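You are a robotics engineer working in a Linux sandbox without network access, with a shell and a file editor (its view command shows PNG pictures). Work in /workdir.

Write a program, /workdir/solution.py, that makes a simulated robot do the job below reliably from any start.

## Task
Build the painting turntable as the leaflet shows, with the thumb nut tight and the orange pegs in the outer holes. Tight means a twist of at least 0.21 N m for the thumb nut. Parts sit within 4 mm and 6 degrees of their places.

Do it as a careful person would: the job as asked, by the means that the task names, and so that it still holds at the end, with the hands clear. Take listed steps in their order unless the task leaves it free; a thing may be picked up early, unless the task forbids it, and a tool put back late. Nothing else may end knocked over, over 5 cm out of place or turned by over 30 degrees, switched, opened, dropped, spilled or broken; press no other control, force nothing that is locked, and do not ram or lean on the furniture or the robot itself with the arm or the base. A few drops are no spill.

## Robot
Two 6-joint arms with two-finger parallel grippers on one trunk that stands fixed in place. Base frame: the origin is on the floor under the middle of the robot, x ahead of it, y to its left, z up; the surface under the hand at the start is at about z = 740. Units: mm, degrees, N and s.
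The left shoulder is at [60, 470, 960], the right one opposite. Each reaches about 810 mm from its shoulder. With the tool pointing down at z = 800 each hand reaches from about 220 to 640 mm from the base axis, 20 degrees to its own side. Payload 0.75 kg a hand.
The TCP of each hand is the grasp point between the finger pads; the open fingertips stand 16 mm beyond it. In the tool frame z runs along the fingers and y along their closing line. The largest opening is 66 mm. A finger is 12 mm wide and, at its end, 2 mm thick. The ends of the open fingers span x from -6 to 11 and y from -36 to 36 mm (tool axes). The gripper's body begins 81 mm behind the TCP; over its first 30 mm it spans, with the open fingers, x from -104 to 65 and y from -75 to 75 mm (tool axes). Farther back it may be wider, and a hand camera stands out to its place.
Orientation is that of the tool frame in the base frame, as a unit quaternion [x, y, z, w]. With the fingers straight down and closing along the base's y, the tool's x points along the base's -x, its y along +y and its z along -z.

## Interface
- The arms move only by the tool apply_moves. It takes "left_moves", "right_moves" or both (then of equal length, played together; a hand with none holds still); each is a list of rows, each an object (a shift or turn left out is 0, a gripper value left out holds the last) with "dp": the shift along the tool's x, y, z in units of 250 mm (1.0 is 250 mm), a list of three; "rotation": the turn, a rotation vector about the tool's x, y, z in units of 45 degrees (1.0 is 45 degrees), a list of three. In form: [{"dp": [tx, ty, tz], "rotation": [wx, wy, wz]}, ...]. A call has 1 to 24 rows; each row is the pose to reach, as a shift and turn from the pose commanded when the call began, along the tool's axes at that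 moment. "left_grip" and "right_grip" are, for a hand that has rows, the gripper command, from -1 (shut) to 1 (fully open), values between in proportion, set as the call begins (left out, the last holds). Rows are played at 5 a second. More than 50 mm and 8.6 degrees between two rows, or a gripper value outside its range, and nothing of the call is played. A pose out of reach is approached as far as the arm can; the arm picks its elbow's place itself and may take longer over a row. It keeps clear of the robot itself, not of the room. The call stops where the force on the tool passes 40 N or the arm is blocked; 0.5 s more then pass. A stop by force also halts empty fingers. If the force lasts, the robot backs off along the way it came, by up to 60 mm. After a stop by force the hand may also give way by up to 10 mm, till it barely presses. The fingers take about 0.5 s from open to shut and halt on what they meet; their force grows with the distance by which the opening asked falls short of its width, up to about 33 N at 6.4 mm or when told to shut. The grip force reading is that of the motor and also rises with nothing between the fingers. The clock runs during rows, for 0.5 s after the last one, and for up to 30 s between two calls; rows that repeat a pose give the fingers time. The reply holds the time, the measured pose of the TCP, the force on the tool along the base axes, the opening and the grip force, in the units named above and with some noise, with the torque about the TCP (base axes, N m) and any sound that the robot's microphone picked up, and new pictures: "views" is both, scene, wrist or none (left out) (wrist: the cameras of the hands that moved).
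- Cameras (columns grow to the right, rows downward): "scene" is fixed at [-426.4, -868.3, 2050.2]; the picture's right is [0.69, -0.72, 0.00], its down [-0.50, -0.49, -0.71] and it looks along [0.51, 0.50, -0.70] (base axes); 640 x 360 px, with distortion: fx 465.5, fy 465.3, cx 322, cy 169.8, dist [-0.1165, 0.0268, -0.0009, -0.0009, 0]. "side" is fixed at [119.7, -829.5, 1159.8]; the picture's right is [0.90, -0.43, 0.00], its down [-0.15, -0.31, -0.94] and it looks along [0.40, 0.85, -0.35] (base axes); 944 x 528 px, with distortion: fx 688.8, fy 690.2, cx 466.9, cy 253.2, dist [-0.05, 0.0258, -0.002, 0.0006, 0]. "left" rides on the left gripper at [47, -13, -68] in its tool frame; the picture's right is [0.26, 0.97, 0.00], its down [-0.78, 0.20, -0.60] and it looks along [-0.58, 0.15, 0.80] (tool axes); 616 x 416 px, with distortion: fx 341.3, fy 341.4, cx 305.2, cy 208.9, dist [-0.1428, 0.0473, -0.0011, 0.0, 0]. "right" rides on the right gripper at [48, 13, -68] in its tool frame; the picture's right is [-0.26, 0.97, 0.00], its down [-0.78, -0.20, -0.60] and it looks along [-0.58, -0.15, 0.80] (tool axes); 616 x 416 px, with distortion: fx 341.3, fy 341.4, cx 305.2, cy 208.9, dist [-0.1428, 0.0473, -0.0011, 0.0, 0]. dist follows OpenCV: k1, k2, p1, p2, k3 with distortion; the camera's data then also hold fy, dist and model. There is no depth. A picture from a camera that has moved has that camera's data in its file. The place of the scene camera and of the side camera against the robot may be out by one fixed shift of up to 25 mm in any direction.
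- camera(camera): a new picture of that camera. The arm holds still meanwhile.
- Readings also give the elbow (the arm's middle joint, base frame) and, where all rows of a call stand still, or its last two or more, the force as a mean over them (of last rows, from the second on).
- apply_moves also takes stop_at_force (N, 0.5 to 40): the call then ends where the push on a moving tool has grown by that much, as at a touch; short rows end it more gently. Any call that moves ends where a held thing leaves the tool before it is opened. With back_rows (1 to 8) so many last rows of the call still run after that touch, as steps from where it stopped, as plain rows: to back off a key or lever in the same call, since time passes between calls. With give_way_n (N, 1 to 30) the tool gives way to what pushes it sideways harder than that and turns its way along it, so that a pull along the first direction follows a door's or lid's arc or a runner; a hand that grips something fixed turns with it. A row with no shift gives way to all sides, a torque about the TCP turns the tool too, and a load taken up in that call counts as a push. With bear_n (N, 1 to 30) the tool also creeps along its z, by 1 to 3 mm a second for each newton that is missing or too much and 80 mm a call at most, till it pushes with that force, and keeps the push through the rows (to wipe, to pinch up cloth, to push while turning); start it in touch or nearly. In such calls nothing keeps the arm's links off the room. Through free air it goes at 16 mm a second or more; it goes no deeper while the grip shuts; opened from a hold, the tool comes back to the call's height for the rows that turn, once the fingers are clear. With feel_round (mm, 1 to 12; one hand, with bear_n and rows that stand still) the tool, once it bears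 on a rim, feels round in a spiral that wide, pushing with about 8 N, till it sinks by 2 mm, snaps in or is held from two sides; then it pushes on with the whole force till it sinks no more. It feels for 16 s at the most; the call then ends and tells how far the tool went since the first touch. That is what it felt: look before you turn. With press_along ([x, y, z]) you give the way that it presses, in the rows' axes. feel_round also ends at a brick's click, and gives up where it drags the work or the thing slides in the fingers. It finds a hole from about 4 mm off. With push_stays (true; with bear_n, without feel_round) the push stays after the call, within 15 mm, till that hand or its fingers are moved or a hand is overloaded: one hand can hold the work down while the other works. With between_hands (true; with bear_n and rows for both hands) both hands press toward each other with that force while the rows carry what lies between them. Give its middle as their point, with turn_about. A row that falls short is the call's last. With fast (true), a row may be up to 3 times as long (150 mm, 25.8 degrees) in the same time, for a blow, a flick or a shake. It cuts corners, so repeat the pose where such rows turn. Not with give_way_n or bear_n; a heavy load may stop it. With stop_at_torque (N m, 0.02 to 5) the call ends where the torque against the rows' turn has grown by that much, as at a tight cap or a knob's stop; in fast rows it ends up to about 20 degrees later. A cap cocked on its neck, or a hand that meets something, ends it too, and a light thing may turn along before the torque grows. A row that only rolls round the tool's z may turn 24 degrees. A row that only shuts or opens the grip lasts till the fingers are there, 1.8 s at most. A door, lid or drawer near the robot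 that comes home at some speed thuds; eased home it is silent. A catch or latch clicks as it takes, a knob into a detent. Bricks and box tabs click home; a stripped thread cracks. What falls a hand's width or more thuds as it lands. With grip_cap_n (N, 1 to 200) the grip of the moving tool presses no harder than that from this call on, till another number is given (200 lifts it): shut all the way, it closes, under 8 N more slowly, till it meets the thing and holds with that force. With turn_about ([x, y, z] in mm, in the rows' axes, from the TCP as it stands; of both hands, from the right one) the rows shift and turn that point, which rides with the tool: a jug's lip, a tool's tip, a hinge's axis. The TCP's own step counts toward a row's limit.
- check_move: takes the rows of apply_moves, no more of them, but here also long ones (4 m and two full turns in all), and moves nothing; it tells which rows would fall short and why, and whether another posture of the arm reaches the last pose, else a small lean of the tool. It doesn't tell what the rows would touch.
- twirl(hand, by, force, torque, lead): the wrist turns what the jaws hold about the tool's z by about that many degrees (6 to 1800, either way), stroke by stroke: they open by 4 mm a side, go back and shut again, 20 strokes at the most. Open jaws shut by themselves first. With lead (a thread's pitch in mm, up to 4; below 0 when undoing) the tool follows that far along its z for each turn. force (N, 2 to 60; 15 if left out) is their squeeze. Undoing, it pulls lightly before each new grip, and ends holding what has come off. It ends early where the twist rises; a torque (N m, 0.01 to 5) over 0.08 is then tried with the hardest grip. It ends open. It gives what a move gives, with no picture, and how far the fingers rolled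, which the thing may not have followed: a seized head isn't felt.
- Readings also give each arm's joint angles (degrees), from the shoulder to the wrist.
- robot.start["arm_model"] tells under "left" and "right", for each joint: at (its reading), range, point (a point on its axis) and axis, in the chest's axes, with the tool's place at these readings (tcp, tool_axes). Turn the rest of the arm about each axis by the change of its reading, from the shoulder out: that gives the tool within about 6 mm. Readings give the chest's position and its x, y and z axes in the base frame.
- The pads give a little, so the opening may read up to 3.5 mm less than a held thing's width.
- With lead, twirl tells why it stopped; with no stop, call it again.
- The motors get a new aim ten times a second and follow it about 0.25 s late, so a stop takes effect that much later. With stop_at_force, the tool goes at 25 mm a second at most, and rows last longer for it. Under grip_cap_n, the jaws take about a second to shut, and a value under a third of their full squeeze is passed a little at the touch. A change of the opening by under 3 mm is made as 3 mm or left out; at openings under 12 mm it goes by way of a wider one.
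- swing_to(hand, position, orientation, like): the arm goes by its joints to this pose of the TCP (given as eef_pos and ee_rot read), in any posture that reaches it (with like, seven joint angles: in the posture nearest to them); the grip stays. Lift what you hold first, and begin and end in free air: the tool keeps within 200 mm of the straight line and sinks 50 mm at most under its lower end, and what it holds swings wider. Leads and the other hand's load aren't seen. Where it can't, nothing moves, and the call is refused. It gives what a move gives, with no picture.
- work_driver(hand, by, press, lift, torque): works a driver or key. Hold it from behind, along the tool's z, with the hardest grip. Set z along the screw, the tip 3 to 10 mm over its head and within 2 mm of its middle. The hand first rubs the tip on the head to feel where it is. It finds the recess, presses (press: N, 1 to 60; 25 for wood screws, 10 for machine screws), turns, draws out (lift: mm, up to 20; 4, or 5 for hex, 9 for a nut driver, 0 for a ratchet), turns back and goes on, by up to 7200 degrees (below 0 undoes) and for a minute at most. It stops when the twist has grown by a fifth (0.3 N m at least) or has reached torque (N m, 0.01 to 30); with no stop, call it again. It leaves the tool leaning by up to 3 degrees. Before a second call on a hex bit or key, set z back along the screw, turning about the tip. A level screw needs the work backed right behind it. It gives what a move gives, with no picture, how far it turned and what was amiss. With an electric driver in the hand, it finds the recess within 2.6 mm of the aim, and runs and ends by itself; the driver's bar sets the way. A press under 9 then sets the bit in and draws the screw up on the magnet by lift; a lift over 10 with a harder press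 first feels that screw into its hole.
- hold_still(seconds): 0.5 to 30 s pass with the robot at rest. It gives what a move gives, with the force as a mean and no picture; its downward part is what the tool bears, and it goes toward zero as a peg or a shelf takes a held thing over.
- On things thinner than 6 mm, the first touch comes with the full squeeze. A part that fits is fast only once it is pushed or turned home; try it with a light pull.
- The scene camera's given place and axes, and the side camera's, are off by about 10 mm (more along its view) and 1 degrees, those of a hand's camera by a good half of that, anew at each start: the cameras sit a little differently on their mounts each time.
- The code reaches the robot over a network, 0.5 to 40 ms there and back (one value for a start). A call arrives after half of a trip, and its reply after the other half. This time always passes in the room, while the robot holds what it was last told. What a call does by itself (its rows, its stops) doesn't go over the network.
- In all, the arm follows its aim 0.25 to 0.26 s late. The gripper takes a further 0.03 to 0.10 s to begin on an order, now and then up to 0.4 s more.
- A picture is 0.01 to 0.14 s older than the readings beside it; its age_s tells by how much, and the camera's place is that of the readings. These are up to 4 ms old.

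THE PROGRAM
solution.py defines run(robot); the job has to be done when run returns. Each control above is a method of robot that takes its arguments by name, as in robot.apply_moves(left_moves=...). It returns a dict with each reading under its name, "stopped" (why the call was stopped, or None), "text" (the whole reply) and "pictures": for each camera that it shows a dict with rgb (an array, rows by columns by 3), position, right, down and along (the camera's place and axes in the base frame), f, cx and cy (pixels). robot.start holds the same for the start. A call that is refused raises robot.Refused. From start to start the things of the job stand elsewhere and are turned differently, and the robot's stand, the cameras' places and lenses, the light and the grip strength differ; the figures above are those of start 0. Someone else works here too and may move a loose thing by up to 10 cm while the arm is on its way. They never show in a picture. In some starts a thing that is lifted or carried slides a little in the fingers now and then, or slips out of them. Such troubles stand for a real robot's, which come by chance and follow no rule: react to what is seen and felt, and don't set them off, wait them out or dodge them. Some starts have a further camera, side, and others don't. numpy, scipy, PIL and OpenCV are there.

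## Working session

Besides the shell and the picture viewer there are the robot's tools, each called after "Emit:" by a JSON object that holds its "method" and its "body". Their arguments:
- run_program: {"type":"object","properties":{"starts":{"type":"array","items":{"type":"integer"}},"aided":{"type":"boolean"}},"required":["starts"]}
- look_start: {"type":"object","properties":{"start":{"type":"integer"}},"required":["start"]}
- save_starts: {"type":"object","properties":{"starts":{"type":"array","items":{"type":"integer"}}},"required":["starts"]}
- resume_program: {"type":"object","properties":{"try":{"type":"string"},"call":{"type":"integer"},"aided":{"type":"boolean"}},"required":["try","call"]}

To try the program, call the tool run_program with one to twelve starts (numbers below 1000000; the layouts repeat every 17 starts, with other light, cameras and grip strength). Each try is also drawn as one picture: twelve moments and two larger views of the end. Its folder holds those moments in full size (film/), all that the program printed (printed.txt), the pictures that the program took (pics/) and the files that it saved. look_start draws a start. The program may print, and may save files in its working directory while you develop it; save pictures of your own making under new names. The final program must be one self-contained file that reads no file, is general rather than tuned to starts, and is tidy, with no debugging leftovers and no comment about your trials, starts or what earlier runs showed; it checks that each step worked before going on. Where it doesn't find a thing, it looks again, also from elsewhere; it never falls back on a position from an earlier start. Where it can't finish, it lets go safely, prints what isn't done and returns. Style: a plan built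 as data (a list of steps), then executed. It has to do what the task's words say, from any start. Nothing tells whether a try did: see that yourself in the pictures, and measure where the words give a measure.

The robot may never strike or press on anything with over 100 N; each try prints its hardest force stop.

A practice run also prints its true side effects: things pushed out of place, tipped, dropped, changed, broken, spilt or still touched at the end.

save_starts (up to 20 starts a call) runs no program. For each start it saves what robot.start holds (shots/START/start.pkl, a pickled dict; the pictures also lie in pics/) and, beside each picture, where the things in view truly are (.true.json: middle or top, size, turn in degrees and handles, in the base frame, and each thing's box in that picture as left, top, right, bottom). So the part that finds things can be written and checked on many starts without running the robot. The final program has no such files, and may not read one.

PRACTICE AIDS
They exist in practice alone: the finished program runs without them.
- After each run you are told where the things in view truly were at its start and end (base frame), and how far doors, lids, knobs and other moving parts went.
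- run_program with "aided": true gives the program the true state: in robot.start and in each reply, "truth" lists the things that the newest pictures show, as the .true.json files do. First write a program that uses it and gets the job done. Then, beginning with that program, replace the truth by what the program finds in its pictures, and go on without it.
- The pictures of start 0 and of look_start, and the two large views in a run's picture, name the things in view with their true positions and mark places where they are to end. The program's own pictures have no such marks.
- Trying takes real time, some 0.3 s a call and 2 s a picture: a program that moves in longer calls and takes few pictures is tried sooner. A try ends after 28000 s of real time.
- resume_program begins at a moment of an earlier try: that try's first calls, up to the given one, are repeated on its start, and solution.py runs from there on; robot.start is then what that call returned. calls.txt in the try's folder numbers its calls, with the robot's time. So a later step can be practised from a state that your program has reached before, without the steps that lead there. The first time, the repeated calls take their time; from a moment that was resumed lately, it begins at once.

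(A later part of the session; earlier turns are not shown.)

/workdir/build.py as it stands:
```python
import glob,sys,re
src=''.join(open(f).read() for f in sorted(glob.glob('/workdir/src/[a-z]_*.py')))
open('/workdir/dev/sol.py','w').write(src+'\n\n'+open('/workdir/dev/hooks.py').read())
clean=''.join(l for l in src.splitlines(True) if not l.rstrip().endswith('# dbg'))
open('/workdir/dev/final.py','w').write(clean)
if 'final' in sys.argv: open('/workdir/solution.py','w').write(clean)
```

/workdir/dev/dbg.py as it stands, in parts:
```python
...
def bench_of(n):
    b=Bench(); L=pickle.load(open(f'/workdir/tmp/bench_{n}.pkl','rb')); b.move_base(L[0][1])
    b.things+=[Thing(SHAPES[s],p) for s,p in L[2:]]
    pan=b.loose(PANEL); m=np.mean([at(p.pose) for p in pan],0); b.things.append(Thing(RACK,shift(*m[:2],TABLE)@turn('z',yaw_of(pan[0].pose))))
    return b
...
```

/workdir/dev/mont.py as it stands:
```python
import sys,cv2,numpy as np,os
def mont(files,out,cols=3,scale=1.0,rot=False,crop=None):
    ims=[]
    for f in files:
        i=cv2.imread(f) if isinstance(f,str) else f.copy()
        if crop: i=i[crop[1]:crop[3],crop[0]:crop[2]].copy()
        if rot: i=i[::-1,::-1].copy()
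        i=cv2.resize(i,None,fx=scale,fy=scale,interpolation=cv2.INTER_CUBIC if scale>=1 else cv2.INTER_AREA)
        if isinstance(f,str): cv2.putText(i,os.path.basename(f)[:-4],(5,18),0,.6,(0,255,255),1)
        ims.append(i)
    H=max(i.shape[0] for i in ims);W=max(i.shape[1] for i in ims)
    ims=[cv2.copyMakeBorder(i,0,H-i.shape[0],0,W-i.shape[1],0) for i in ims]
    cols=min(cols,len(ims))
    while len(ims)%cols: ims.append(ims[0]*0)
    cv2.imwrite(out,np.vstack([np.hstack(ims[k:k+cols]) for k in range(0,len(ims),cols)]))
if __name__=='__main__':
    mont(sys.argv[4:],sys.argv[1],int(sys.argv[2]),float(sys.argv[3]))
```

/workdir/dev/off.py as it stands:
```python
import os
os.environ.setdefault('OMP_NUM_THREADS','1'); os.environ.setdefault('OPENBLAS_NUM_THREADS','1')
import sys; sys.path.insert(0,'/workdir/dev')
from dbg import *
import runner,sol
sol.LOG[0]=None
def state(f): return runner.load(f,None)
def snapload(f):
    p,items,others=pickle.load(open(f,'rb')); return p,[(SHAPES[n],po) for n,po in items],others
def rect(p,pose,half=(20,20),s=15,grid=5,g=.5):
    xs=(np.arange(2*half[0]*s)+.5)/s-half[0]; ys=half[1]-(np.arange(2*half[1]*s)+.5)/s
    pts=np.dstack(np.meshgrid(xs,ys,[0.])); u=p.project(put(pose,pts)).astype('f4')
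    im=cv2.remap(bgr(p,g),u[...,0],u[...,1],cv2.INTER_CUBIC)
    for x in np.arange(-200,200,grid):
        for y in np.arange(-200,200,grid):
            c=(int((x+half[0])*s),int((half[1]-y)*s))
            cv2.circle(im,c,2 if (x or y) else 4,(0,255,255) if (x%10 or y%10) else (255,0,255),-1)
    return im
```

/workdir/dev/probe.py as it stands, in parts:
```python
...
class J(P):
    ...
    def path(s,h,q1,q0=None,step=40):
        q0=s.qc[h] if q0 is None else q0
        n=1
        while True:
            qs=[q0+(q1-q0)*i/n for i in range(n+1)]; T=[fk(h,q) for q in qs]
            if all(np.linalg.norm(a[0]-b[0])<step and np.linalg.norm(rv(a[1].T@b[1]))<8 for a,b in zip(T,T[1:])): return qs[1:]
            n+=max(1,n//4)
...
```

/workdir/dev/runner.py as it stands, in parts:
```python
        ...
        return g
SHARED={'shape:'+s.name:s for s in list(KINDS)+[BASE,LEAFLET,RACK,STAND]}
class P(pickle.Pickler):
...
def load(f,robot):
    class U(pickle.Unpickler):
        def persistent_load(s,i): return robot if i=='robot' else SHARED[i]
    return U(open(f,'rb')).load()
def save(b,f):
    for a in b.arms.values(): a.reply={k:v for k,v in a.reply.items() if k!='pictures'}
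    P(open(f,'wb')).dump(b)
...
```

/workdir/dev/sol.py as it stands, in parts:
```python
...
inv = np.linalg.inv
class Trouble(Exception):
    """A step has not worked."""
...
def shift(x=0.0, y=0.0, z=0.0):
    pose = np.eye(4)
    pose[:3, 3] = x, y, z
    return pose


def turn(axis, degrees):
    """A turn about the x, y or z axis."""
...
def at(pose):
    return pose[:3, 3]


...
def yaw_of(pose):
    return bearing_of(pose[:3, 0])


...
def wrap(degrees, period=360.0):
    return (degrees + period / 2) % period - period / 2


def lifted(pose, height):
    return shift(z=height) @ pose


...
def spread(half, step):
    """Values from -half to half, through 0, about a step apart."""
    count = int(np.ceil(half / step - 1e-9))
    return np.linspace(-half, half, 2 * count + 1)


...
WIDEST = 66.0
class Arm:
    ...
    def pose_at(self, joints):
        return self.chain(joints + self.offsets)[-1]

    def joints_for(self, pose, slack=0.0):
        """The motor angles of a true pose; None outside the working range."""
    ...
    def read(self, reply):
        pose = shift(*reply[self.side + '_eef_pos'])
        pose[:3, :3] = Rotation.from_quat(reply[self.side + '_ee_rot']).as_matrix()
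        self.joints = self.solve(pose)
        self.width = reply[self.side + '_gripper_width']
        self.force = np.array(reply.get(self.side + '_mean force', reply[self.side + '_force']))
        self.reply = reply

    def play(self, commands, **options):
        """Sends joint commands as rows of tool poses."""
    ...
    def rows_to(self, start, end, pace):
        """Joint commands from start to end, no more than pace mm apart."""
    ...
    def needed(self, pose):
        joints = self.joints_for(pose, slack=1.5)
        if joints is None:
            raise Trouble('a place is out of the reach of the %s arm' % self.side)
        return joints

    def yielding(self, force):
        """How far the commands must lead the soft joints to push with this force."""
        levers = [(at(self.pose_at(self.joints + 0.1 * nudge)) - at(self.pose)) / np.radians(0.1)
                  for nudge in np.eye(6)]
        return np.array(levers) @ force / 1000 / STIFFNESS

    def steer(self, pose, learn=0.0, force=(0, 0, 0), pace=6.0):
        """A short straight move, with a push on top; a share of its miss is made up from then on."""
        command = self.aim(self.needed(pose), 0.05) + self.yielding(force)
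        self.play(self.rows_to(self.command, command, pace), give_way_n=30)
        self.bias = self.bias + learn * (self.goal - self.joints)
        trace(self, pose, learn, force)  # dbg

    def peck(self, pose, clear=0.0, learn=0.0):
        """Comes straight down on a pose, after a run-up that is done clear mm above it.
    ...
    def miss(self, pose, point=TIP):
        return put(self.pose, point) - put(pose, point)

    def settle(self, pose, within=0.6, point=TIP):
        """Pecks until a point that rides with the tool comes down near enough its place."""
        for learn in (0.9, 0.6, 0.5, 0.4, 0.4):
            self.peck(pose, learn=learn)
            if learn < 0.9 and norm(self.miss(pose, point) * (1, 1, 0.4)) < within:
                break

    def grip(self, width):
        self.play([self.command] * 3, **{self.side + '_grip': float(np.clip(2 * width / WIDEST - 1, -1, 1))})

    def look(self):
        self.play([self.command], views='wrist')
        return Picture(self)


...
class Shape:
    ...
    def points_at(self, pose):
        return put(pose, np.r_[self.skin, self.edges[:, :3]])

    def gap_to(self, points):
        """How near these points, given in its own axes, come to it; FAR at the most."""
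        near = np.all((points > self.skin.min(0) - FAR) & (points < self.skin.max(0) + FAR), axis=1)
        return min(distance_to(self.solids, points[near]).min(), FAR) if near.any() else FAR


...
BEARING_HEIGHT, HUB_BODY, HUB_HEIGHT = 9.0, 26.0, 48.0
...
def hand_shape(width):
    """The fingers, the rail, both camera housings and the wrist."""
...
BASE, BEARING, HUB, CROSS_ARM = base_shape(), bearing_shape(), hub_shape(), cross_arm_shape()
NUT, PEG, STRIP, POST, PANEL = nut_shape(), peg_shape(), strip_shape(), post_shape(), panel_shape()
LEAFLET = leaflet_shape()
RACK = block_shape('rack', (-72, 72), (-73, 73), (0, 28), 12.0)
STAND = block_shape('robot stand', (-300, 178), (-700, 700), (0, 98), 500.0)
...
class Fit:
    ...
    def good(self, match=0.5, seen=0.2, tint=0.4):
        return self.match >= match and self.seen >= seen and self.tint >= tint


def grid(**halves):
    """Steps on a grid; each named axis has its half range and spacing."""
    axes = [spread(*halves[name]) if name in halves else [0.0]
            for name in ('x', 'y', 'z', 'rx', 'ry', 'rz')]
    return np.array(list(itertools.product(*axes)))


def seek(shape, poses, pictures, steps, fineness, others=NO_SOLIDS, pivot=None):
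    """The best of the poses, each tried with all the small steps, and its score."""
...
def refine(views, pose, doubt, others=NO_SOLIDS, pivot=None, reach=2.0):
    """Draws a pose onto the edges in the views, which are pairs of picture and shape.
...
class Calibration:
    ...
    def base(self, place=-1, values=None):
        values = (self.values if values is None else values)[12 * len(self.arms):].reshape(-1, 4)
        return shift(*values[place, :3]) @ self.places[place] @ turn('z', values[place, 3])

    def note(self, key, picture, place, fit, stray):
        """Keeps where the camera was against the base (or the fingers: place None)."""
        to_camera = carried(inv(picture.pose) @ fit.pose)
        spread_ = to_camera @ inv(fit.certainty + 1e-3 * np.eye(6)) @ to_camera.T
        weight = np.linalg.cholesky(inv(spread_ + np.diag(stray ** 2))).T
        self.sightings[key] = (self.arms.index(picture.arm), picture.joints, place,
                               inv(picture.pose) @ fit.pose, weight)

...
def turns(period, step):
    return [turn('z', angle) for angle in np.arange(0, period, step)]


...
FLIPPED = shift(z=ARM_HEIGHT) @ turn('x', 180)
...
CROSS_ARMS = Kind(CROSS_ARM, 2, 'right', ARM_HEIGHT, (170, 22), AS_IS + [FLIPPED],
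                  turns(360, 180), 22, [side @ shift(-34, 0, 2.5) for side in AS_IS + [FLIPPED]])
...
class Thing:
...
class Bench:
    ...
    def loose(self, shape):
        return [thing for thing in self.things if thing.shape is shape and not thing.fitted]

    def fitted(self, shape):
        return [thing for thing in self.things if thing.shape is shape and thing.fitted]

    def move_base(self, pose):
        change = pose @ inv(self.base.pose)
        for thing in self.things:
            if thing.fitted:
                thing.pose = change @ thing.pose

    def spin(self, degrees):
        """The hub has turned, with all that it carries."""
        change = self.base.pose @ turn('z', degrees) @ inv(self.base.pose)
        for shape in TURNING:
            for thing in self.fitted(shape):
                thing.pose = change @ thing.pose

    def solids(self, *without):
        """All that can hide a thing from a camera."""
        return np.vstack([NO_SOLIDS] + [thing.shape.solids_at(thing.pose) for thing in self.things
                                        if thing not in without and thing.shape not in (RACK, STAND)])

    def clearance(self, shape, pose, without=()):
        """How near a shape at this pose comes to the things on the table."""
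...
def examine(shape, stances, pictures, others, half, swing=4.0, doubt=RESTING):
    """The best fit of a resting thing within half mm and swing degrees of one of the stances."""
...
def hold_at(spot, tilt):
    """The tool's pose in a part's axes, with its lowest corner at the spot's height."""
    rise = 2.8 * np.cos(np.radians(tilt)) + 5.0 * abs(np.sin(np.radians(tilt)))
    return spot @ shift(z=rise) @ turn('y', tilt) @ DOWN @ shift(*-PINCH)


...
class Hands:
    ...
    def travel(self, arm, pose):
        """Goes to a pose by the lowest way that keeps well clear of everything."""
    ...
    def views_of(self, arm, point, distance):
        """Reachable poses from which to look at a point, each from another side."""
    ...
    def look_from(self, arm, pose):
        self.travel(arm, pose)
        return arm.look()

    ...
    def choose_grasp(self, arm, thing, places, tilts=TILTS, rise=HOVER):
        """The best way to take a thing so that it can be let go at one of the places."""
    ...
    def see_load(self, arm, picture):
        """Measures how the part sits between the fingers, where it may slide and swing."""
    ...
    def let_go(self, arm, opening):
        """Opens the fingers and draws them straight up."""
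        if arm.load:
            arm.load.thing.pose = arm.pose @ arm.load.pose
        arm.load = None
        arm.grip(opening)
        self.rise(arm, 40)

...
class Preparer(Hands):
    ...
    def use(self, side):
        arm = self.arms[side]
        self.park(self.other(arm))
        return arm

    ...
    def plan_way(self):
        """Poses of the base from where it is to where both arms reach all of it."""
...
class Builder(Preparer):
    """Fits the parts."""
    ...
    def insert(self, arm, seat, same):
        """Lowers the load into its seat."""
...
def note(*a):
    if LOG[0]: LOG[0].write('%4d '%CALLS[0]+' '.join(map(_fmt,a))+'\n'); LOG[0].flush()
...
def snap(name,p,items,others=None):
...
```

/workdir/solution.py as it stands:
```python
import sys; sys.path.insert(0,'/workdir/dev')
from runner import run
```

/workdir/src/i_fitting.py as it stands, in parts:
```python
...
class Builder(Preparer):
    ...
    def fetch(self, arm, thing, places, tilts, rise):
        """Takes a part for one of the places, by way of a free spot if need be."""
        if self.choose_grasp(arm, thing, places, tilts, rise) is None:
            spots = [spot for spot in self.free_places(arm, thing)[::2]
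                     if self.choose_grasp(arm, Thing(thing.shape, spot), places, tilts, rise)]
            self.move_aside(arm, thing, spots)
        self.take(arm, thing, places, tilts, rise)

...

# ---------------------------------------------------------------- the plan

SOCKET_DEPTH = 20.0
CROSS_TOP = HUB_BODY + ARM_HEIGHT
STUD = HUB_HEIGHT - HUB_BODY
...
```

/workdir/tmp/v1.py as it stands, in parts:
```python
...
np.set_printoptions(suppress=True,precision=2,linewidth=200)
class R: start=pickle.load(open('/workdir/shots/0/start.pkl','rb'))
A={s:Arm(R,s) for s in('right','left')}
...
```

```bash
cd /workdir; grep -v travel runs/028_start5/log.txt | cut -c1-260 | grep -v "^left_\|^chest"; S=runs/028_start5/snaps; ls $S/*.jpg | wc -l;  python3 dev/mont.py tmp/m.jpg 3 0.5 $S/*.jpg
```

```text
 325   grasp thumb nut (690.4 -202.6 740.7 y10.0 l0.0) tool (684.2 -207.8 761.8 y-140.0 l144.0) cost 9.12 opening 53
 328   see thumb nut [(693.0 -201.9 740.6 y9.6 l0.0) m0.88 s1.00 t0.89] moved [ 2.6  0.7 -0.1]
 329       . r z776.5 e [-3.6  0.6 -2.2] r [ 0.7  0.6 -0.1] dq [-0.07 -0.34  1.12  1.41 -0.28 -0.74] tr [-0.   0.7 -1.5 -1.1  0.1  0.4] F [-6. -3.  3.]  
 330       . r z776.5 e [-0.  -0.4 -0.2] r [ 0.   0.2 -0. ] dq [-0.06  0.1  -0.21  0.03  0.3   0.05] tr [ 0.   0.6 -1.2 -1.  -0.2  0.3] F [-7. -2.  2.]  
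 331   see thumb nut [(692.7 -202.1 740.9 y9.3 l0.0) m0.85 s1.00 t0.91] moved [-0.2 -0.1  0.3]
 333       . r z762.0 e [0.3 1.1 1.3] r [-0.2 -0.5 -0.2] dq [ 0.23 -0.25  0.35 -0.56 -0.62  0.51] tr [-0.2  0.8 -1.6 -0.5  0.5 -0.2] F [-7. -2.  2.] hold 
 334   shut 30.10 28.60 error [ 1.43 -0.81  0.49 -0.43  0.24  0.12]
 335       . r z770.4 e [-0.6 -0.4 -6. ] r [-0.2  0.1 -0.2] dq [ 0.08  0.54  0.03 -0.29 -0.5   0.28] tr [-0.1 -1.3 -0.8 -0.8  0.6  0.2] F [10.  3. -4.] hold 
 336       . r z784.4 e [-1.6 -0.4 -6.9] r [-0.3  0.4 -0.1] dq [ 0.09  0.59 -0.02 -0.41 -0.14  0.44] tr [-0.1 -1.4 -0.8 -0.7  0.2  0. ] F [ 6.  2. -4.]  
 337       . r z802.4 e [-1.1  0.1 -4.7] r [-0.2  0.3 -0.1] dq [ 0.07  0.4  -0.02 -0.14 -0.05  0.19] tr [-0.1 -1.4 -0.8 -0.9  0.2  0.2] F [ 8.  4. -4.]  
 338   load thumb nut [(691.5 -200.3 776.3 y9.2 l0.5) m0.52 s0.71 t0.98] change [-0.87  0.1  -0.24 -0.26 -0.91  0.19] or 0.37 [-5.2 -0.   6.8 -0.  -1.9  0.1] width 30.10
 341       . r z769.5 e [4.  7.  7.1] r [ 0.8 -1.2  0.1] dq [ 0.34 -0.5  -0.85 -0.38  0.53  0.43] tr [-0.4  0.8 -0.4 -0.6 -0.6 -0.1] F [-1. -2.  3.]  
 342       . r z769.5 e [0.4 2.1 1.5] r [ 0.4 -0.   0.1] dq [ 0.03 -0.22 -0.14  0.17 -0.14 -0.18] tr [-0.4  1.  -0.4 -0.8 -0.4  0.1] F [-2. -1.  2.]  
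 343       . r z769.5 e [-0.2 -0.7  0.2] r [-0.2 -0.3 -0. ] dq [ 0.1   0.    0.13 -0.34  0.18  0.44] tr [-0.5  0.9 -0.6 -0.4 -0.6 -0.4] F [-1. -2.  3.]  
 344       . r z760.5 e [ 0.9 -0.   2.6] r [ 0.2 -0.1  0.3] dq [-0.12 -0.49  0.23 -0.16 -0.12 -0.24] tr [-0.3  1.4 -0.7 -0.4 -0.4  0. ] F [-4. -4.  9.] hold 
 346       . r z768.3 e [0.2 1.9 0.5] r [ 0.4 -0.1  0.3] dq [ 0.05 -0.13  0.03 -0.19 -0.38  0.1 ] tr [-0.5 -0.4 -0.  -0.3  0.  -0.5] F [ 2.  2. -4.] hold 
 347       . r z782.3 e [ 0.2  2.  -0.2] r [ 0.5 -0.1  0.3] dq [ 0.02 -0.08  0.1  -0.3  -0.6   0.24] tr [-0.5 -0.4 -0.1 -0.1  0.3 -0.6] F [ 2.  3. -4.]  
 348       . r z800.3 e [-0.2  1.7  0.4] r [ 0.6 -0.   0.4] dq [ 0.01 -0.26  0.24 -0.17 -0.64  0.09] tr [-0.5 -0.2 -0.3 -0.2  0.5 -0.6] F [ 2.  3. -4.]  
 349   see thumb nut [(369.6 -224.9 741.2 y-61.1 l0.0) m0.76 s0.94 t0.81] moved [-0.4  0.1  0.5]
 349   grasp thumb nut (369.6 -224.9 741.2 y-61.1 l0.0) tool (369.6 -224.9 761.0 y-151.1 l180.0) cost 6.19 opening 53
 352   see thumb nut [(369.5 -224.5 740.7 y-60.4 l0.0) m0.83 s1.00 t0.75] moved [-0.1  0.5 -0.5]
 353       . r z777.7 e [-1.1 -1.5 -0.8] r [ 0.1  0.1 -0. ] dq [-0.14 -0.11  0.42  0.16 -0.28 -0.24] tr [-0.3  1.1 -0.5 -0.5  0.1 -0.1] F [1. 1. 1.]  
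 354       . r z777.7 e [-0.1 -0.1  0.2] r [ 0.1 -0.1 -0. ] dq [-0.01 -0.13  0.19  0.01 -0.23 -0.01] tr [-0.3  1.2 -0.7 -0.5  0.3 -0.1] F [-0.  0.  1.]  
 355   see thumb nut [(369.5 -224.3 740.6 y-60.9 l0.0) m0.74 s1.00 t0.76] moved [-0.   0.2 -0.1]
 357       . r z760.4 e [-0.  -0.3 -0.2] r [-0.2  0.  -0.1] dq [ 0.04  0.07 -0.08 -0.21  0.16  0.3 ] tr [-0.4  1.1 -0.5 -0.2  0.1 -0.4] F [1. 0. 2.] hold 
 358   shut 29.90 29.10 error [-0.14  0.23 -0.2  -0.16 -0.12 -0.1 ]
 359       . r z767.9 e [-1.4 -1.  -2.1] r [-0.3  0.5 -0.1] dq [-0.03  0.38 -0.14  0.11  0.37 -0.02] tr [-0.3 -0.6 -0.4 -0.6  0.1 -0.1] F [ 1.  1. -4.] hold 
 360       . r z781.9 e [-0.8  0.3 -1.4] r [ 0.1  0.2 -0.1] dq [-0.01  0.17  0.07  0.31 -0.19 -0.17] tr [-0.3 -0.4 -1.2 -0.8  0.6  0.1] F [ 1.  0. -4.]  
 361       . r z799.9 e [-0.5  0.2  0.1] r [ 0.1  0.2 -0. ] dq [-0.02  0.01 -0.04  0.22  0.13 -0.16] tr [-0.3 -0.3 -1.1 -0.8  0.4  0.1] F [ 1.  0. -4.]  
 362   load thumb nut [(369.5 -223.6 780.7 y-60.9 l0.3) m0.53 s0.70 t0.85] change [-0.67 -0.07 -0.1   0.04 -0.22 -0.01] or 0.53 [-0.8 -0.1  0.   0.1 -0.6 -0. ] width 29.90
 364   load thumb nut [(331.3 44.7 842.3 y-17.8 l0.6) m0.73 s0.70 t0.98] change [-0.11 -0.03  0.2  -0.03 -0.12 -0.06] or 0.77 [-0.7 -0.1  1.  -0.  -1.5 -0. ] width 29.90
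 364 load (-1.0 -0.1 19.7 y-90.1 l179.5) [63.1  56.78 35.69 -2.05 87.63 -4.7 ]
 365       . r z849.9 e [ 4.1 -3.1 -1.9] r [-0.6 -0.6 -0.4] dq [-0.22  0.08  0.21 -0.75 -0.06  0.22] tr [-0.1  1.  -0.8  0.1  0.3 -0.2] F [1. 1. 2.]  
 366       . r z849.9 e [ 0.2 -0.  -0. ] r [-0.3  0.1  0. ] dq [ 0.01  0.46 -0.88 -0.08  0.68 -0.02] tr [-0.1  0.6  0.1  0.1 -0.4 -0.2] F [2. 1. 2.]  
 368       . r z839.9 e [0.8 1.4 5. ] r [ 0.3 -0.4  0.1] dq [ 0.07 -0.24 -0.5  -0.22  0.29  0.03] tr [-0.2  1.   0.2  0.3 -0.4 -0.2] F [0. 2. 2.] hold 
 368 left [ 0.83  1.42 10.05]
 370 time_s: 755.3
right_eef_pos: [331.6, 51.5, 858.2]
right_ee_rot: [0.826, 0.563, 0.006, 0.013]
right_force: [-4.0, -8.0, 0.3]
right_mean force: [-4.54, -8.99, -0.96]
right_ft_torque: [0.12, -0.04, 0.01]
right_gripper_width: 46.7
right_gripper_force: 0.1
right_joint angles: [63.0, 59.4, 0.0, 31.3, -1.6, 89.4, 174.4]
right_elbow: [190.9, -213.1, 1062.0]
fingers rolled: 313.0
strokes: 9
 370 {'stopped': None, 'time_s': 755.3, 'left_eef_pos': [249.0, 444.3, 1019.3], 'left_ee_rot': [0.085, 0.996, 0.008, 0.015], 'left_force': [0.0, -0.4, 0.2], 'left_mean force': [0.07, -0.27, 0.09], 'left_ft_torque': [-0.02, 0.0, -0.04], 'left_gripper_width': 66
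 370 left [ 0.43  2.15 23.39] [ 63.05  59.31  31.45  -1.64  89.35 174.51]
 372 time_s: 815.1
right_eef_pos: [330.4, 52.0, 852.5]
right_ee_rot: [0.706, 0.708, -0.005, 0.016]
right_force: [-2.8, -3.5, -0.3]
right_mean force: [-1.52, -2.98, -0.05]
right_ft_torque: [-0.02, 0.02, 0.03]
right_gripper_width: 65.5
right_gripper_force: 0.0
right_joint angles: [63.2, 61.2, 0.0, 28.9, -1.6, 91.0, 152.9]
right_elbow: [192.0, -209.9, 1053.0]
fingers rolled: 207.0
strokes: 4
 372 {'stopped': None, 'time_s': 815.1, 'left_eef_pos': [249.0, 444.3, 1019.3], 'left_ee_rot': [0.085, 0.996, 0.008, 0.015], 'left_force': [0.8, 0.3, -0.2], 'left_mean force': [-0.14, 0.0, -0.1], 'left_ft_torque': [0.0, 0.0, 0.02], 'left_gripper_width': 66.0, 
 372 left [-0.54  2.35 17.76] [ 63.15  61.3   28.65  -1.57  91.17 152.97]
 374 time_s: 882.5
right_eef_pos: [331.0, 50.3, 833.2]
right_ee_rot: [0.689, 0.725, -0.015, 0.015]
right_force: [-2.3, -3.4, -0.3]
right_mean force: [-2.12, -4.11, -0.2]
right_ft_torque: [0.16, -0.06, 0.0]
right_gripper_width: 66.0
right_gripper_force: 0.1
right_joint angles: [62.9, 62.9, 0.0, 29.1, -1.1, 90.1, 150.0]
right_elbow: [194.3, -208.0, 1042.9]
fingers rolled: 8.0
strokes: 3
 374 {'stopped': None, 'time_s': 882.5, 'left_eef_pos': [249.0, 444.3, 1019.3], 'left_ee_rot': [0.085, 0.996, 0.008, 0.015], 'left_force': [0.5, -0.7, -0.1], 'left_mean force': [0.16, 0.01, -0.03], 'left_ft_torque': [0.02, 0.0, -0.03], 'left_gripper_width': 66
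 374 left [-0.2   0.42 -1.45] [ 62.88  62.95  29.09  -1.16  90.1  149.99]
13
```

View /workdir/tmp/m.jpg

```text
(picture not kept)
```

```bash
cd /workdir; cat > tmp/w3.py <<'E'
import sys; sys.path.insert(0,'/workdir/dev')
from off import *
class R: start=pickle.load(open('/workdir/shots/0/start.pkl','rb'))
def gap(A,a,B,b_):
    rel=inv(a)@b_; return min(A.gap_to(B.points_at(rel)),B.gap_to(A.points_at(inv(rel))))
for n in range(17,34):
    b=Builder(R); b.bench=bench_of(n); way=b.plan_way(); b.bench.move_base(way[-1]); base=way[-1]
    b.bench.things=[t for t in b.bench.things if t.shape not in (HUB,BEARING,NUT,CROSS_ARM,PEG)]
    L,Rr=b.arms['left'],b.arms['right']
    nut=base@shift(z=47)@hold_at(shift(-2.4,0,4),0); j=Rr.joints_for(nut,100)
    out=[]
    for phi in range(45,150,10):
        best=(-99,)
        for tilt in (44,48,52,56,60,-44,-48,-52,-56,-60):
            tool=base@turn('z',phi+7)@shift(z=35)@(hold_at(shift(74,0,2.5),tilt) if tilt>0 else turn('z',180)@hold_at(shift(-74,0,2.5),tilt))
            js=[L.joints_for(lifted(tool,h),-2) for h in (0,30)]
            if js[0] is None or js[1] is None: continue
            g=min(b.bench.clearance(hand_shape(40),tool),put(tool,hand_shape(40).skin)[:,2].min()-740)
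            hh=min(gap(hand_shape(22),tool,hand_shape(44),Rr.pose_at(np.r_[j[:5],q])) for q in range(-90,91,15))
            best=max(best,(min(g,hh),tilt,g,hh))
        out.append('%d:%s'%(phi,'-' if best[0]<-90 else '%d/%d/%d'%best[1:]))
    print(n%17,at(base)[1],j[:5].round(),' '.join(out))
E
python3 tmp/w3.py
```

```text
0 45.0 [62. 57. 41. -0. 82.] 45:-60/7/-6 55:-60/3/-6 65:-60/4/-6 75:-60/3/-6 85:44/0/0 95:60/10/13 105:60/15/13 115:- 125:- 135:-48/-3/-20 145:-48/-12/-15
1 45.0 [62. 57. 41. -0. 82.] 45:60/-6/13 55:-60/19/-6 65:44/1/0 75:60/21/13 85:60/21/13 95:60/21/13 105:60/21/13 115:- 125:- 135:-48/-3/-20 145:-48/-12/-15
2 45.0 [62. 57. 41. -0. 82.] 45:-60/13/-6 55:-60/6/-6 65:-60/1/-6 75:-60/2/-6 85:44/-5/0 95:56/5/8 105:60/21/13 115:- 125:- 135:-48/-3/-20 145:-48/-12/-15
3 0.0 [60. 46. 62. -0. 72.] 45:44/-10/0 55:-60/-6/-6 65:44/0/0 75:44/0/0 85:60/15/13 95:60/22/13 105:60/22/13 115:- 125:- 135:-60/-7/-6 145:-56/-20/-14
4 30.0 [62. 52. 50. -0. 78.] 45:-60/-5/-6 55:-60/-11/-6 65:-60/-5/-6 75:-60/-1/-6 85:56/5/8 95:60/9/13 105:60/21/13 115:- 125:- 135:-56/-7/-14 145:-48/-12/-17
5 45.0 [62. 57. 41. -0. 82.] 45:-60/-2/-6 55:-60/-10/-6 65:-60/-10/-6 75:-60/-7/-6 85:48/1/1 95:56/12/8 105:60/22/13 115:- 125:- 135:-48/-3/-20 145:-48/-12/-15
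6 40.0 [62. 55. 44. -0. 81.] 45:-60/-6/-6 55:-60/9/-6 65:-60/8/-6 75:60/9/13 85:60/21/13 95:60/21/13 105:60/21/13 115:- 125:- 135:-56/-7/-14 145:-48/-12/-16
7 45.0 [62. 57. 41. -0. 82.] 45:-60/-8/-6 55:56/-2/8 65:-60/1/-6 75:-60/-4/-6 85:52/3/3 95:60/15/13 105:60/22/13 115:- 125:- 135:-48/-3/-20 145:-48/-12/-15
8 45.0 [62. 57. 41. -0. 82.] 45:-60/-4/-6 55:-60/-10/-6 65:-60/-4/-6 75:44/-8/0 85:44/-4/0 95:48/2/1 105:60/15/13 115:- 125:- 135:-48/-3/-20 145:-48/-12/-15
9 30.0 [62. 52. 50. -0. 78.] 45:-60/-3/-6 55:-60/-11/-6 65:-60/-4/-6 75:44/-9/0 85:44/-2/0 95:56/9/8 105:60/13/13 115:- 125:- 135:-56/-7/-14 145:-48/-12/-17
10 45.0 [62. 57. 41. -0. 82.] 45:-60/20/-6 55:56/3/8 65:44/-6/0 75:44/-6/0 85:60/-1/13 95:60/18/13 105:60/21/13 115:- 125:- 135:-48/-3/-20 145:-48/-12/-15
11 45.0 [62. 57. 41. -0. 82.] 45:-60/13/-6 55:-60/11/-6 65:44/-5/0 75:44/-5/0 85:60/10/13 95:60/16/13 105:60/22/13 115:- 125:- 135:-48/-3/-20 145:-48/-12/-15
12 45.0 [62. 57. 41. -0. 82.] 45:-60/17/-6 55:-60/18/-6 65:60/13/13 75:60/8/13 85:60/13/13 95:60/22/13 105:60/22/13 115:- 125:- 135:-48/-3/-20 145:-48/-12/-15
13 45.0 [62. 57. 41. -0. 82.] 45:-60/-2/-6 55:44/-9/0 65:-60/-10/-6 75:-60/-3/-6 85:48/-4/1 95:52/3/3 105:60/11/13 115:- 125:- 135:-48/-3/-20 145:-48/-12/-15
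14 45.0 [62. 57. 41. -0. 82.] 45:-60/-5/-6 55:-60/-5/-6 65:-60/7/-6 75:56/11/8 85:60/21/13 95:60/21/13 105:60/21/13 115:- 125:- 135:-48/-3/-20 145:-48/-12/-15
15 45.0 [62. 57. 41. -0. 82.] 45:-60/8/-6 55:-60/3/-6 65:-60/4/-6 75:60/13/13 85:60/18/13 95:60/21/13 105:60/21/13 115:- 125:- 135:-48/-3/-20 145:-48/-12/-15
16 45.0 [62. 57. 41. -0. 82.] 45:-60/-2/-6 55:44/-10/0 65:-60/-7/-6 75:60/5/13 85:56/10/8 95:60/21/13 105:60/21/13 115:- 125:- 135:-48/-3/-20 145:-48/-12/-15
```

```bash
cd /workdir; ls runs/028_start5/*.pkl; python3 - <<'E'
f='src/i_fitting.py'; s=open(f).read()
s=s.replace('''

# ---------------------------------------------------------------- the plan
''','''
    # -- the cross and its nut

    def see_cross(self, picture, swing):
        """Measures how the cross is turned."""
        upper, axis = self.bench.fitted(CROSS_ARM)[-1], self.bench.base.pose
        others = self.bench.solids(*[thing for thing in self.bench.things if thing.shape in (CROSS_ARM, PEG)])
        turned = [axis @ turn('z', angle) @ inv(axis) @ upper.pose for angle in spread(swing, 4)]
        pose, _ = seek(CROSS_ARM, turned, [picture], grid(rz=(2, 1), x=(2, 1), y=(2, 1)), 1.0, others, axis)
        fit = refine([(picture, CROSS_ARM)], pose, [1, 1, 1, 0.3, 0.3, 3], others, axis, 1.5)
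        note('  cross', fit)  # dbg
        snap('cross', picture, [(CROSS_ARM, fit.pose)], others)  # dbg
        if not fit.good():
            raise Trouble('the cross is not seen')
        self.bench.spin(wrap(yaw_of(fit.pose) - yaw_of(upper.pose)))
        return fit.pose

    def turn_cross(self, yaw, within):
        """Turns the cross until one of its arms points this way."""
        arm, upper, axis = self.use('right'), self.bench.fitted(CROSS_ARM)[-1], self.bench.base.pose
        arm.grip(WIDEST)
        for _ in range(4):
            self.see_cross(self.look_from(arm, next(self.views_of(arm, at(upper.pose), 200))), 90)
            angle = wrap(yaw - yaw_of(upper.pose), 90)
            if abs(angle) < within:
                return
            swings = [axis @ turn('z', share * angle) @ inv(axis) for share in np.linspace(0, 1, 5)]
            grasp = self.choose_grasp(arm, upper, [swings[-1] @ upper.pose @ same for same in CROSS_ARMS.alike])
            tool = lifted(grasp.tool, 3)
            arm.grip(grasp.opening)
            self.travel(arm, lifted(tool, 45))
            arm.settle(lifted(tool, 25), 1.0)
            arm.peck(tool, 15)
            arm.grip(0)
            for swing in swings[1:]:
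                arm.steer(swing @ tool, 0.3)
            self.bench.spin(angle)
            self.let_go(arm, grasp.opening)
        raise Trouble('the cross does not turn')

    def hold_cross(self):
        """The left hand takes the end of a cross arm, so that the hub cannot turn."""
        arm = self.use('left')
        hub = self.bench.fitted(HUB)[0]
        end = hub.pose @ turn('z', 90 * round((HELD_YAW - yaw_of(hub.pose)) / 90)) @ shift(z=HUB_BODY)
        tool = end @ hold_at(shift(74, 0, 2.5), 60)
        arm.grip(44)
        self.travel(arm, lifted(tool, 45))
        arm.settle(lifted(tool, 22), 1.0)
        picture = arm.look()  # dbg
        snap('hold', picture, [(thing.shape, thing.pose) for thing in self.bench.fitted(CROSS_ARM)])  # dbg
        arm.peck(tool, 14)
        arm.grip(0)
        note('  holds', arm.width, arm.joints)  # dbg
        self.bench.things.append(Thing(hand_shape(22), arm.pose))


# ---------------------------------------------------------------- the plan
''')
s=s.replace("HOPS = ","HELD_YAW = 105.0\nHOPS = ",1)
open(f,'w').write(s)
f='dev/runner.py'; s=open(f).read()
s=s.replace("[BASE,LEAFLET,RACK,STAND]}","[BASE,LEAFLET,RACK,STAND,hand_shape(22)]}")
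open(f,'w').write(s)
E
python3 build.py; cat > tmp/s1.py <<'E'
base=b.bench.base.pose
hub=b.bench.fitted(HUB)[0]; hub.pose=base@shift(z=9)@turn('z',1.5)
a1,a2=b.bench.fitted(CROSS_ARM); a1.pose=hub.pose@shift(z=26); a2.pose=a1.pose@turn('z',90)@FLIPPED
b.turn_cross(105,3)
arm=b.use('right'); nut=b.bench.loose(NUT)[0]; nut.pose=nut.pose@turn('z',10)
place=hub.pose@shift(z=38); places=[place@s for s in turns(360,30)]
b.fetch(arm,nut,places,(0,),32)
save(b,'state_9_%d.pkl'%CALLS[0])
b.hold_cross()
save(b,'state_9_%d.pkl'%CALLS[0])
E
echo '{"state":"/workdir/runs/026_start5/state_9_325.pkl","script":"/workdir/tmp/s1.py"}' > dev/cfg.json
```

```text
runs/028_start5/state_9_369.pkl
```

Emit:
{"method": "resume_program", "body": {"try": "026_start5", "call": 325}}

```text
start 5: the program ran to its end; ended at 719 s after 64 calls; force stops 0; side effects: spin arm is still touched; spin knob is still touched; picture: runs/029_start5/film.png
truly, at the start (base frame, mm): ball bearing middle [398.0, 79.0, 744.0], turned 139.0 degrees; turntable hub middle [290.0, -99.0, 764.0], turned -37.0 degrees; cross arm middle [452.0, -211.0, 746.0], turned -19.0 degrees; cross arm middle [682.0, -297.0, 746.0], turned -15.0 degrees; canvas peg middle [411.0, -319.0, 756.0], turned 104.0 degrees; grooved post middle [458.0, 407.0, 788.0], turned -81.0 degrees; splash panel middle [471.0, 308.0, 788.0], turned 11.0 degrees; canvas peg middle [418.0, -372.0, 756.0], turned -11.0 degrees; grooved post middle [624.0, 318.0, 788.0], turned -72.0 degrees; splash panel middle [478.0, 273.0, 788.0], turned 11.0 degrees; canvas peg middle [549.0, -140.0, 756.0], turned -7.0 degrees; grooved post middle [659.0, 256.0, 788.0], turned -86.0 degrees; splash panel middle [485.0,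 237.0, 788.0], turned 11.0 degrees; canvas peg middle [637.0, -160.0, 756.0], turned -155.0 degrees; grooved post middle [654.0, 420.0, 788.0], turned -106.0 degrees; splash panel middle [491.0, 202.0, 788.0], turned 11.0 degrees
truly, at the end (base frame, mm): turntable hub middle [332.0, 46.0, 801.0], turned -167.0 degrees; cross arm middle [332.0, 47.0, 809.0], turned 13.0 degrees; cross arm middle [332.0, 46.0, 810.0], turned 104.0 degrees; canvas peg middle [411.0, -319.0, 756.0], turned 104.0 degrees; grooved post middle [458.0, 407.0, 788.0], turned -81.0 degrees; splash panel middle [471.0, 308.0, 788.0], turned 11.0 degrees; canvas peg middle [418.0, -372.0, 756.0], turned -11.0 degrees; grooved post middle [624.0, 318.0, 788.0], turned -72.0 degrees; splash panel middle [478.0, 273.0, 788.0], turned 11.0 degrees; canvas peg middle [549.0, -140.0, 756.0], turned -7.0 degrees; grooved post middle [659.0, 256.0, 788.0], turned -86.0 degrees; splash panel middle [485.0, 237.0, 788.0], turned 11.0 degrees; canvas peg middle [637.0, -160.0, 756.0], turned -155.0 degrees; grooved post middle [654.0, 420.0, 788.0], turned -106.0 degrees; splash panel middle [491.0, 202.0, 788.0], turned 11.0 degrees; thumb nut middle [249.0, -443.0, 1011.0], turned 84.0 degrees
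```

```bash
cd /workdir; R=runs/029_start5; grep -v "travel\| \. r" $R/log.txt | cut -c1-200; ls $R/*.pkl; S=$R/snaps; python3 dev/mont.py tmp/m.jpg 3 0.5 $S/*cross.jpg $S/*hold.jpg
```

```text
 328   cross [(331.7 46.4 814.6 y88.0 l179.9) m0.90 s0.99 t1.00]
 344   cross [(331.5 46.4 814.8 y104.5 l180.0) m0.92 s1.00 t0.98]
 344   grasp thumb nut (690.4 -202.6 740.7 y10.0 l0.0) tool (684.2 -207.8 761.8 y-140.0 l144.0) cost 9.12 opening 53
 347   see thumb nut [(692.8 -202.0 740.5 y9.5 l0.0) m0.88 s1.00 t0.92] moved [ 2.4  0.6 -0.2]
 351   see thumb nut [(692.5 -202.2 740.9 y9.1 l0.0) m0.84 s1.00 t0.93] moved [-0.3 -0.2  0.4]
 354   shut 30.10 29.10 error [ 1.01 -0.11  0.5  -0.12  0.2   0.07]
 358   load thumb nut [(691.5 -201.4 773.4 y8.8 l0.5) m0.06 s0.72 t0.99] change [ 0.21  0.03  0.05 -0.01 -0.14 -0.  ] or 0.40 [-6.1 -0.   6.1  0.1 -1.8 -0. ] width 30.10
 368   see thumb nut [(370.4 -225.2 741.1 y-59.6 l0.0) m0.79 s0.93 t0.85] moved [ 0.4 -0.2  0.4]
 368   grasp thumb nut (370.4 -225.2 741.1 y-59.6 l0.0) tool (370.4 -225.2 760.9 y-149.6 l180.0) cost 6.19 opening 53
 371   see thumb nut [(370.5 -224.5 740.7 y-60.0 l0.0) m0.85 s1.00 t0.75] moved [ 0.1  0.7 -0.4]
 374   see thumb nut [(370.5 -224.3 740.7 y-60.1 l0.0) m0.76 s1.00 t0.77] moved [-0.1  0.3 -0.1]
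 377   shut 29.90 28.70 error [-0.16 -0.28 -0.31 -0.08 -0.33 -0.32]
 381   load thumb nut [(371.6 -221.9 780.9 y-60.0 l0.6) m0.58 s0.70 t0.86] change [-0.23 -0.07  0.02  0.06 -0.   -0.01] or 0.57 [-1.  -0.1  1.   0.1 -1.6  0. ] width 29.90
 385       . l z837.9 e [ 1.5  0.9 -0.8] r [ 0.5 -0.1  0.1] dq [ 0.14 -0.06 -0.18  0.31 -0.59 -0.14] tr [-0.   0.6 -0.1 -0.4  0.7  0.2] F [-2.  2.  3.]  
 386       . l z837.9 e [-0.1  0.5 -0. ] r [ 0.1 -0.3 -0. ] dq [-0.03 -0.05  0.15 -0.3   0.02  0.53] tr [ 0.   0.6 -0.2 -0.   0.6 -0.3] F [-1.  2.  3.]  
 388       . l z815.9 e [ 1.1 -0.3  1. ] r [-0.1 -0.   0.1] dq [ 0.06 -0.12 -0.11  0.05 -0.09 -0.16] tr [-0.   0.7 -0.1 -0.2  0.7  0.1] F [-2.  0.  3.] hold 
 389   holds 21.20 [ -40.34   26.11  137.89 -134.95   46.66  -12.62]
runs/029_start5/state_9_381.pkl
runs/029_start5/state_9_389.pkl
```

View /workdir/tmp/m.jpg

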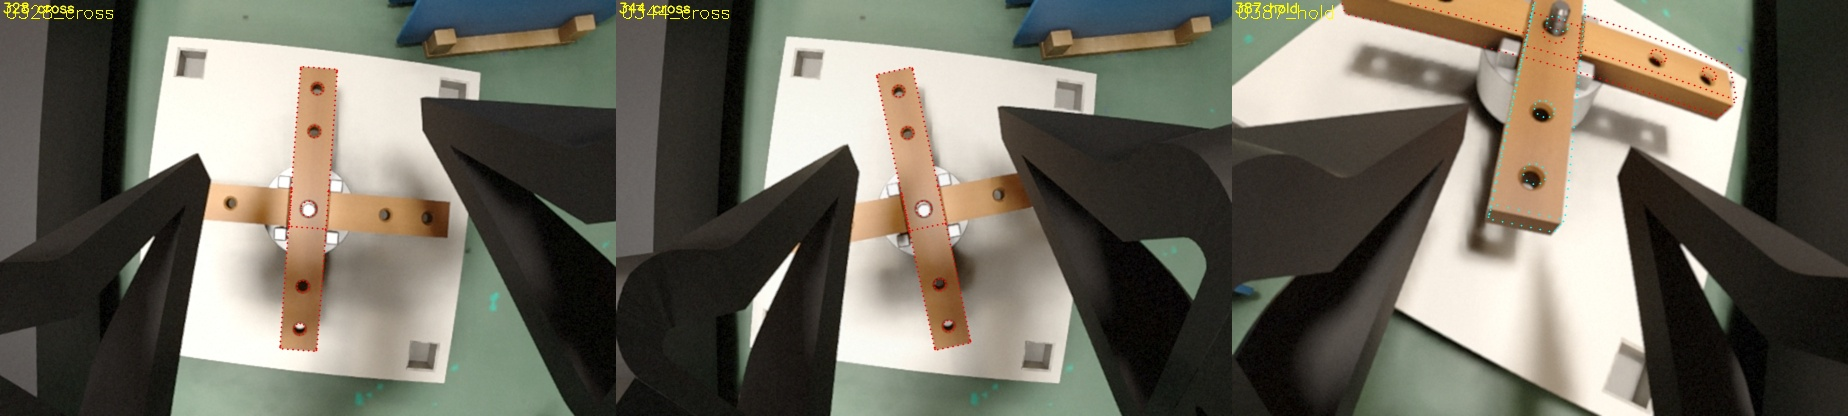

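```bash
cd /workdir; cat > tmp/s2.py <<'E'
arm=b.arms['right']; left=b.arms['left']; hub=b.bench.fitted(HUB)[0]; a1,a2=b.bench.fitted(CROSS_ARM)
place=hub.pose@shift(z=38)
tools=[place@s@inv(arm.load.pose) for s in turns(360,30)]
tool=min(tools,key=lambda t:abs(arm.joints_for(t,50)[5]+125))
b.travel(arm,lifted(tool,30))
p=arm.look(); b.see_load(arm,p)
foot=at(arm.load.pose); note('load',arm.load.pose,arm.joints)
arm.settle(lifted(tool,15),.5,foot)
snap('hover',arm.look(),[(NUT,arm.pose@arm.load.pose),(CROSS_ARM,a2.pose)])
arm.peck(lifted(tool,6),3)
note('left',arm.miss(tool,foot))
snap('lefteye',left.look(),[(NUT,arm.pose@arm.load.pose),(CROSS_ARM,a2.pose)])
def roll(h,a,force=0):
    pose=lifted(tool,h)@turn('z',a)
    cmd=arm.aim(arm.needed(pose),.05)+arm.yielding(-UP*force)
    arm.play(arm.rows_to(arm.command,cmd,32),give_way_n=30)
    r=arm.reply; left.read(r)
    note('  roll %3d'%a,'z',arm.miss(tool,foot).round(2),'tr7 %.2f'%(arm.command-arm.joints)[5],'T',r['right_ft_torque'],'F',arm.force,'w',arm.width,r['right_gripper_force'],'L',(left.command-left.joints).round(1),r['time_s'])
h=9.5
for k in range(5):
    for a in (60,120,180): roll(h-a/360*1.25,a,2)
    snap('lefteye',left.look(),[(NUT,arm.pose@arm.load.pose),(CROSS_ARM,a2.pose)])
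    h=arm.miss(tool,foot)[2]
    arm.grip(44)
    roll(h,0)
    p=arm.look(); fit=examine(NUT,[place@shift(z=h)@s for s in turns(30,10)],[p],NO_SOLIDS,2,doubt=[.5,.5,3,.01,.01,5]); note('nut',inv(place)@fit.pose,fit.match)
    snap('nut',p,[(NUT,fit.pose)])
    arm.grip(0)
b.tool,b.foot,b.h=tool,foot,h
save(b,'state_9_%d.pkl'%CALLS[0])
E
echo '{"state":"/workdir/runs/029_start5/state_9_389.pkl","script":"/workdir/tmp/s2.py"}' > dev/cfg.json
```

```text
(no output)
```

Emit:
{"method": "resume_program", "body": {"try": "029_start5", "call": 389}}

```text
start 5: the program ran to its end; ended at 822 s after 51 calls; force stops 0; side effects: spin arm is still touched; picture: runs/030_start5/film.png
truly, at the start (base frame, mm): ball bearing middle [398.0, 79.0, 744.0], turned 139.0 degrees; turntable hub middle [290.0, -99.0, 764.0], turned -37.0 degrees; cross arm middle [452.0, -211.0, 746.0], turned -19.0 degrees; cross arm middle [682.0, -297.0, 746.0], turned -15.0 degrees; canvas peg middle [411.0, -319.0, 756.0], turned 104.0 degrees; grooved post middle [458.0, 407.0, 788.0], turned -81.0 degrees; splash panel middle [471.0, 308.0, 788.0], turned 11.0 degrees; canvas peg middle [418.0, -372.0, 756.0], turned -11.0 degrees; grooved post middle [624.0, 318.0, 788.0], turned -72.0 degrees; splash panel middle [478.0, 273.0, 788.0], turned 11.0 degrees; canvas peg middle [549.0, -140.0, 756.0], turned -7.0 degrees; grooved post middle [659.0, 256.0, 788.0], turned -86.0 degrees; splash panel middle [485.0, 237.0, 788.0], turned 11.0 degrees; canvas peg middle [637.0, -160.0, 756.0], turned -155.0 degrees; grooved post middle [654.0, 420.0, 788.0], turned -106.0 degrees; splash panel middle [491.0, 202.0, 788.0], turned 11.0 degrees
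truly, at the end (base frame, mm): turntable hub middle [332.0, 46.0, 801.0], turned -167.0 degrees; cross arm middle [333.0, 46.0, 809.0], turned 13.0 degrees; cross arm middle [333.0, 46.0, 811.0], turned 104.0 degrees; canvas peg middle [411.0, -319.0, 756.0], turned 104.0 degrees; grooved post middle [458.0, 407.0, 788.0], turned -81.0 degrees; splash panel middle [471.0, 308.0, 788.0], turned 11.0 degrees; canvas peg middle [418.0, -372.0, 756.0], turned -11.0 degrees; grooved post middle [624.0, 318.0, 788.0], turned -72.0 degrees; splash panel middle [478.0, 273.0, 788.0], turned 11.0 degrees; canvas peg middle [549.0, -140.0, 756.0], turned -7.0 degrees; grooved post middle [659.0, 256.0, 788.0], turned -86.0 degrees; splash panel middle [485.0, 237.0, 788.0], turned 11.0 degrees; canvas peg middle [637.0, -160.0, 756.0], turned -155.0 degrees; grooved post middle [654.0, 420.0, 788.0], turned -106.0 degrees; splash panel middle [491.0, 202.0, 788.0], turned 11.0 degrees; thumb nut middle [332.0, 46.0, 828.0], turned -86.0 degrees
```

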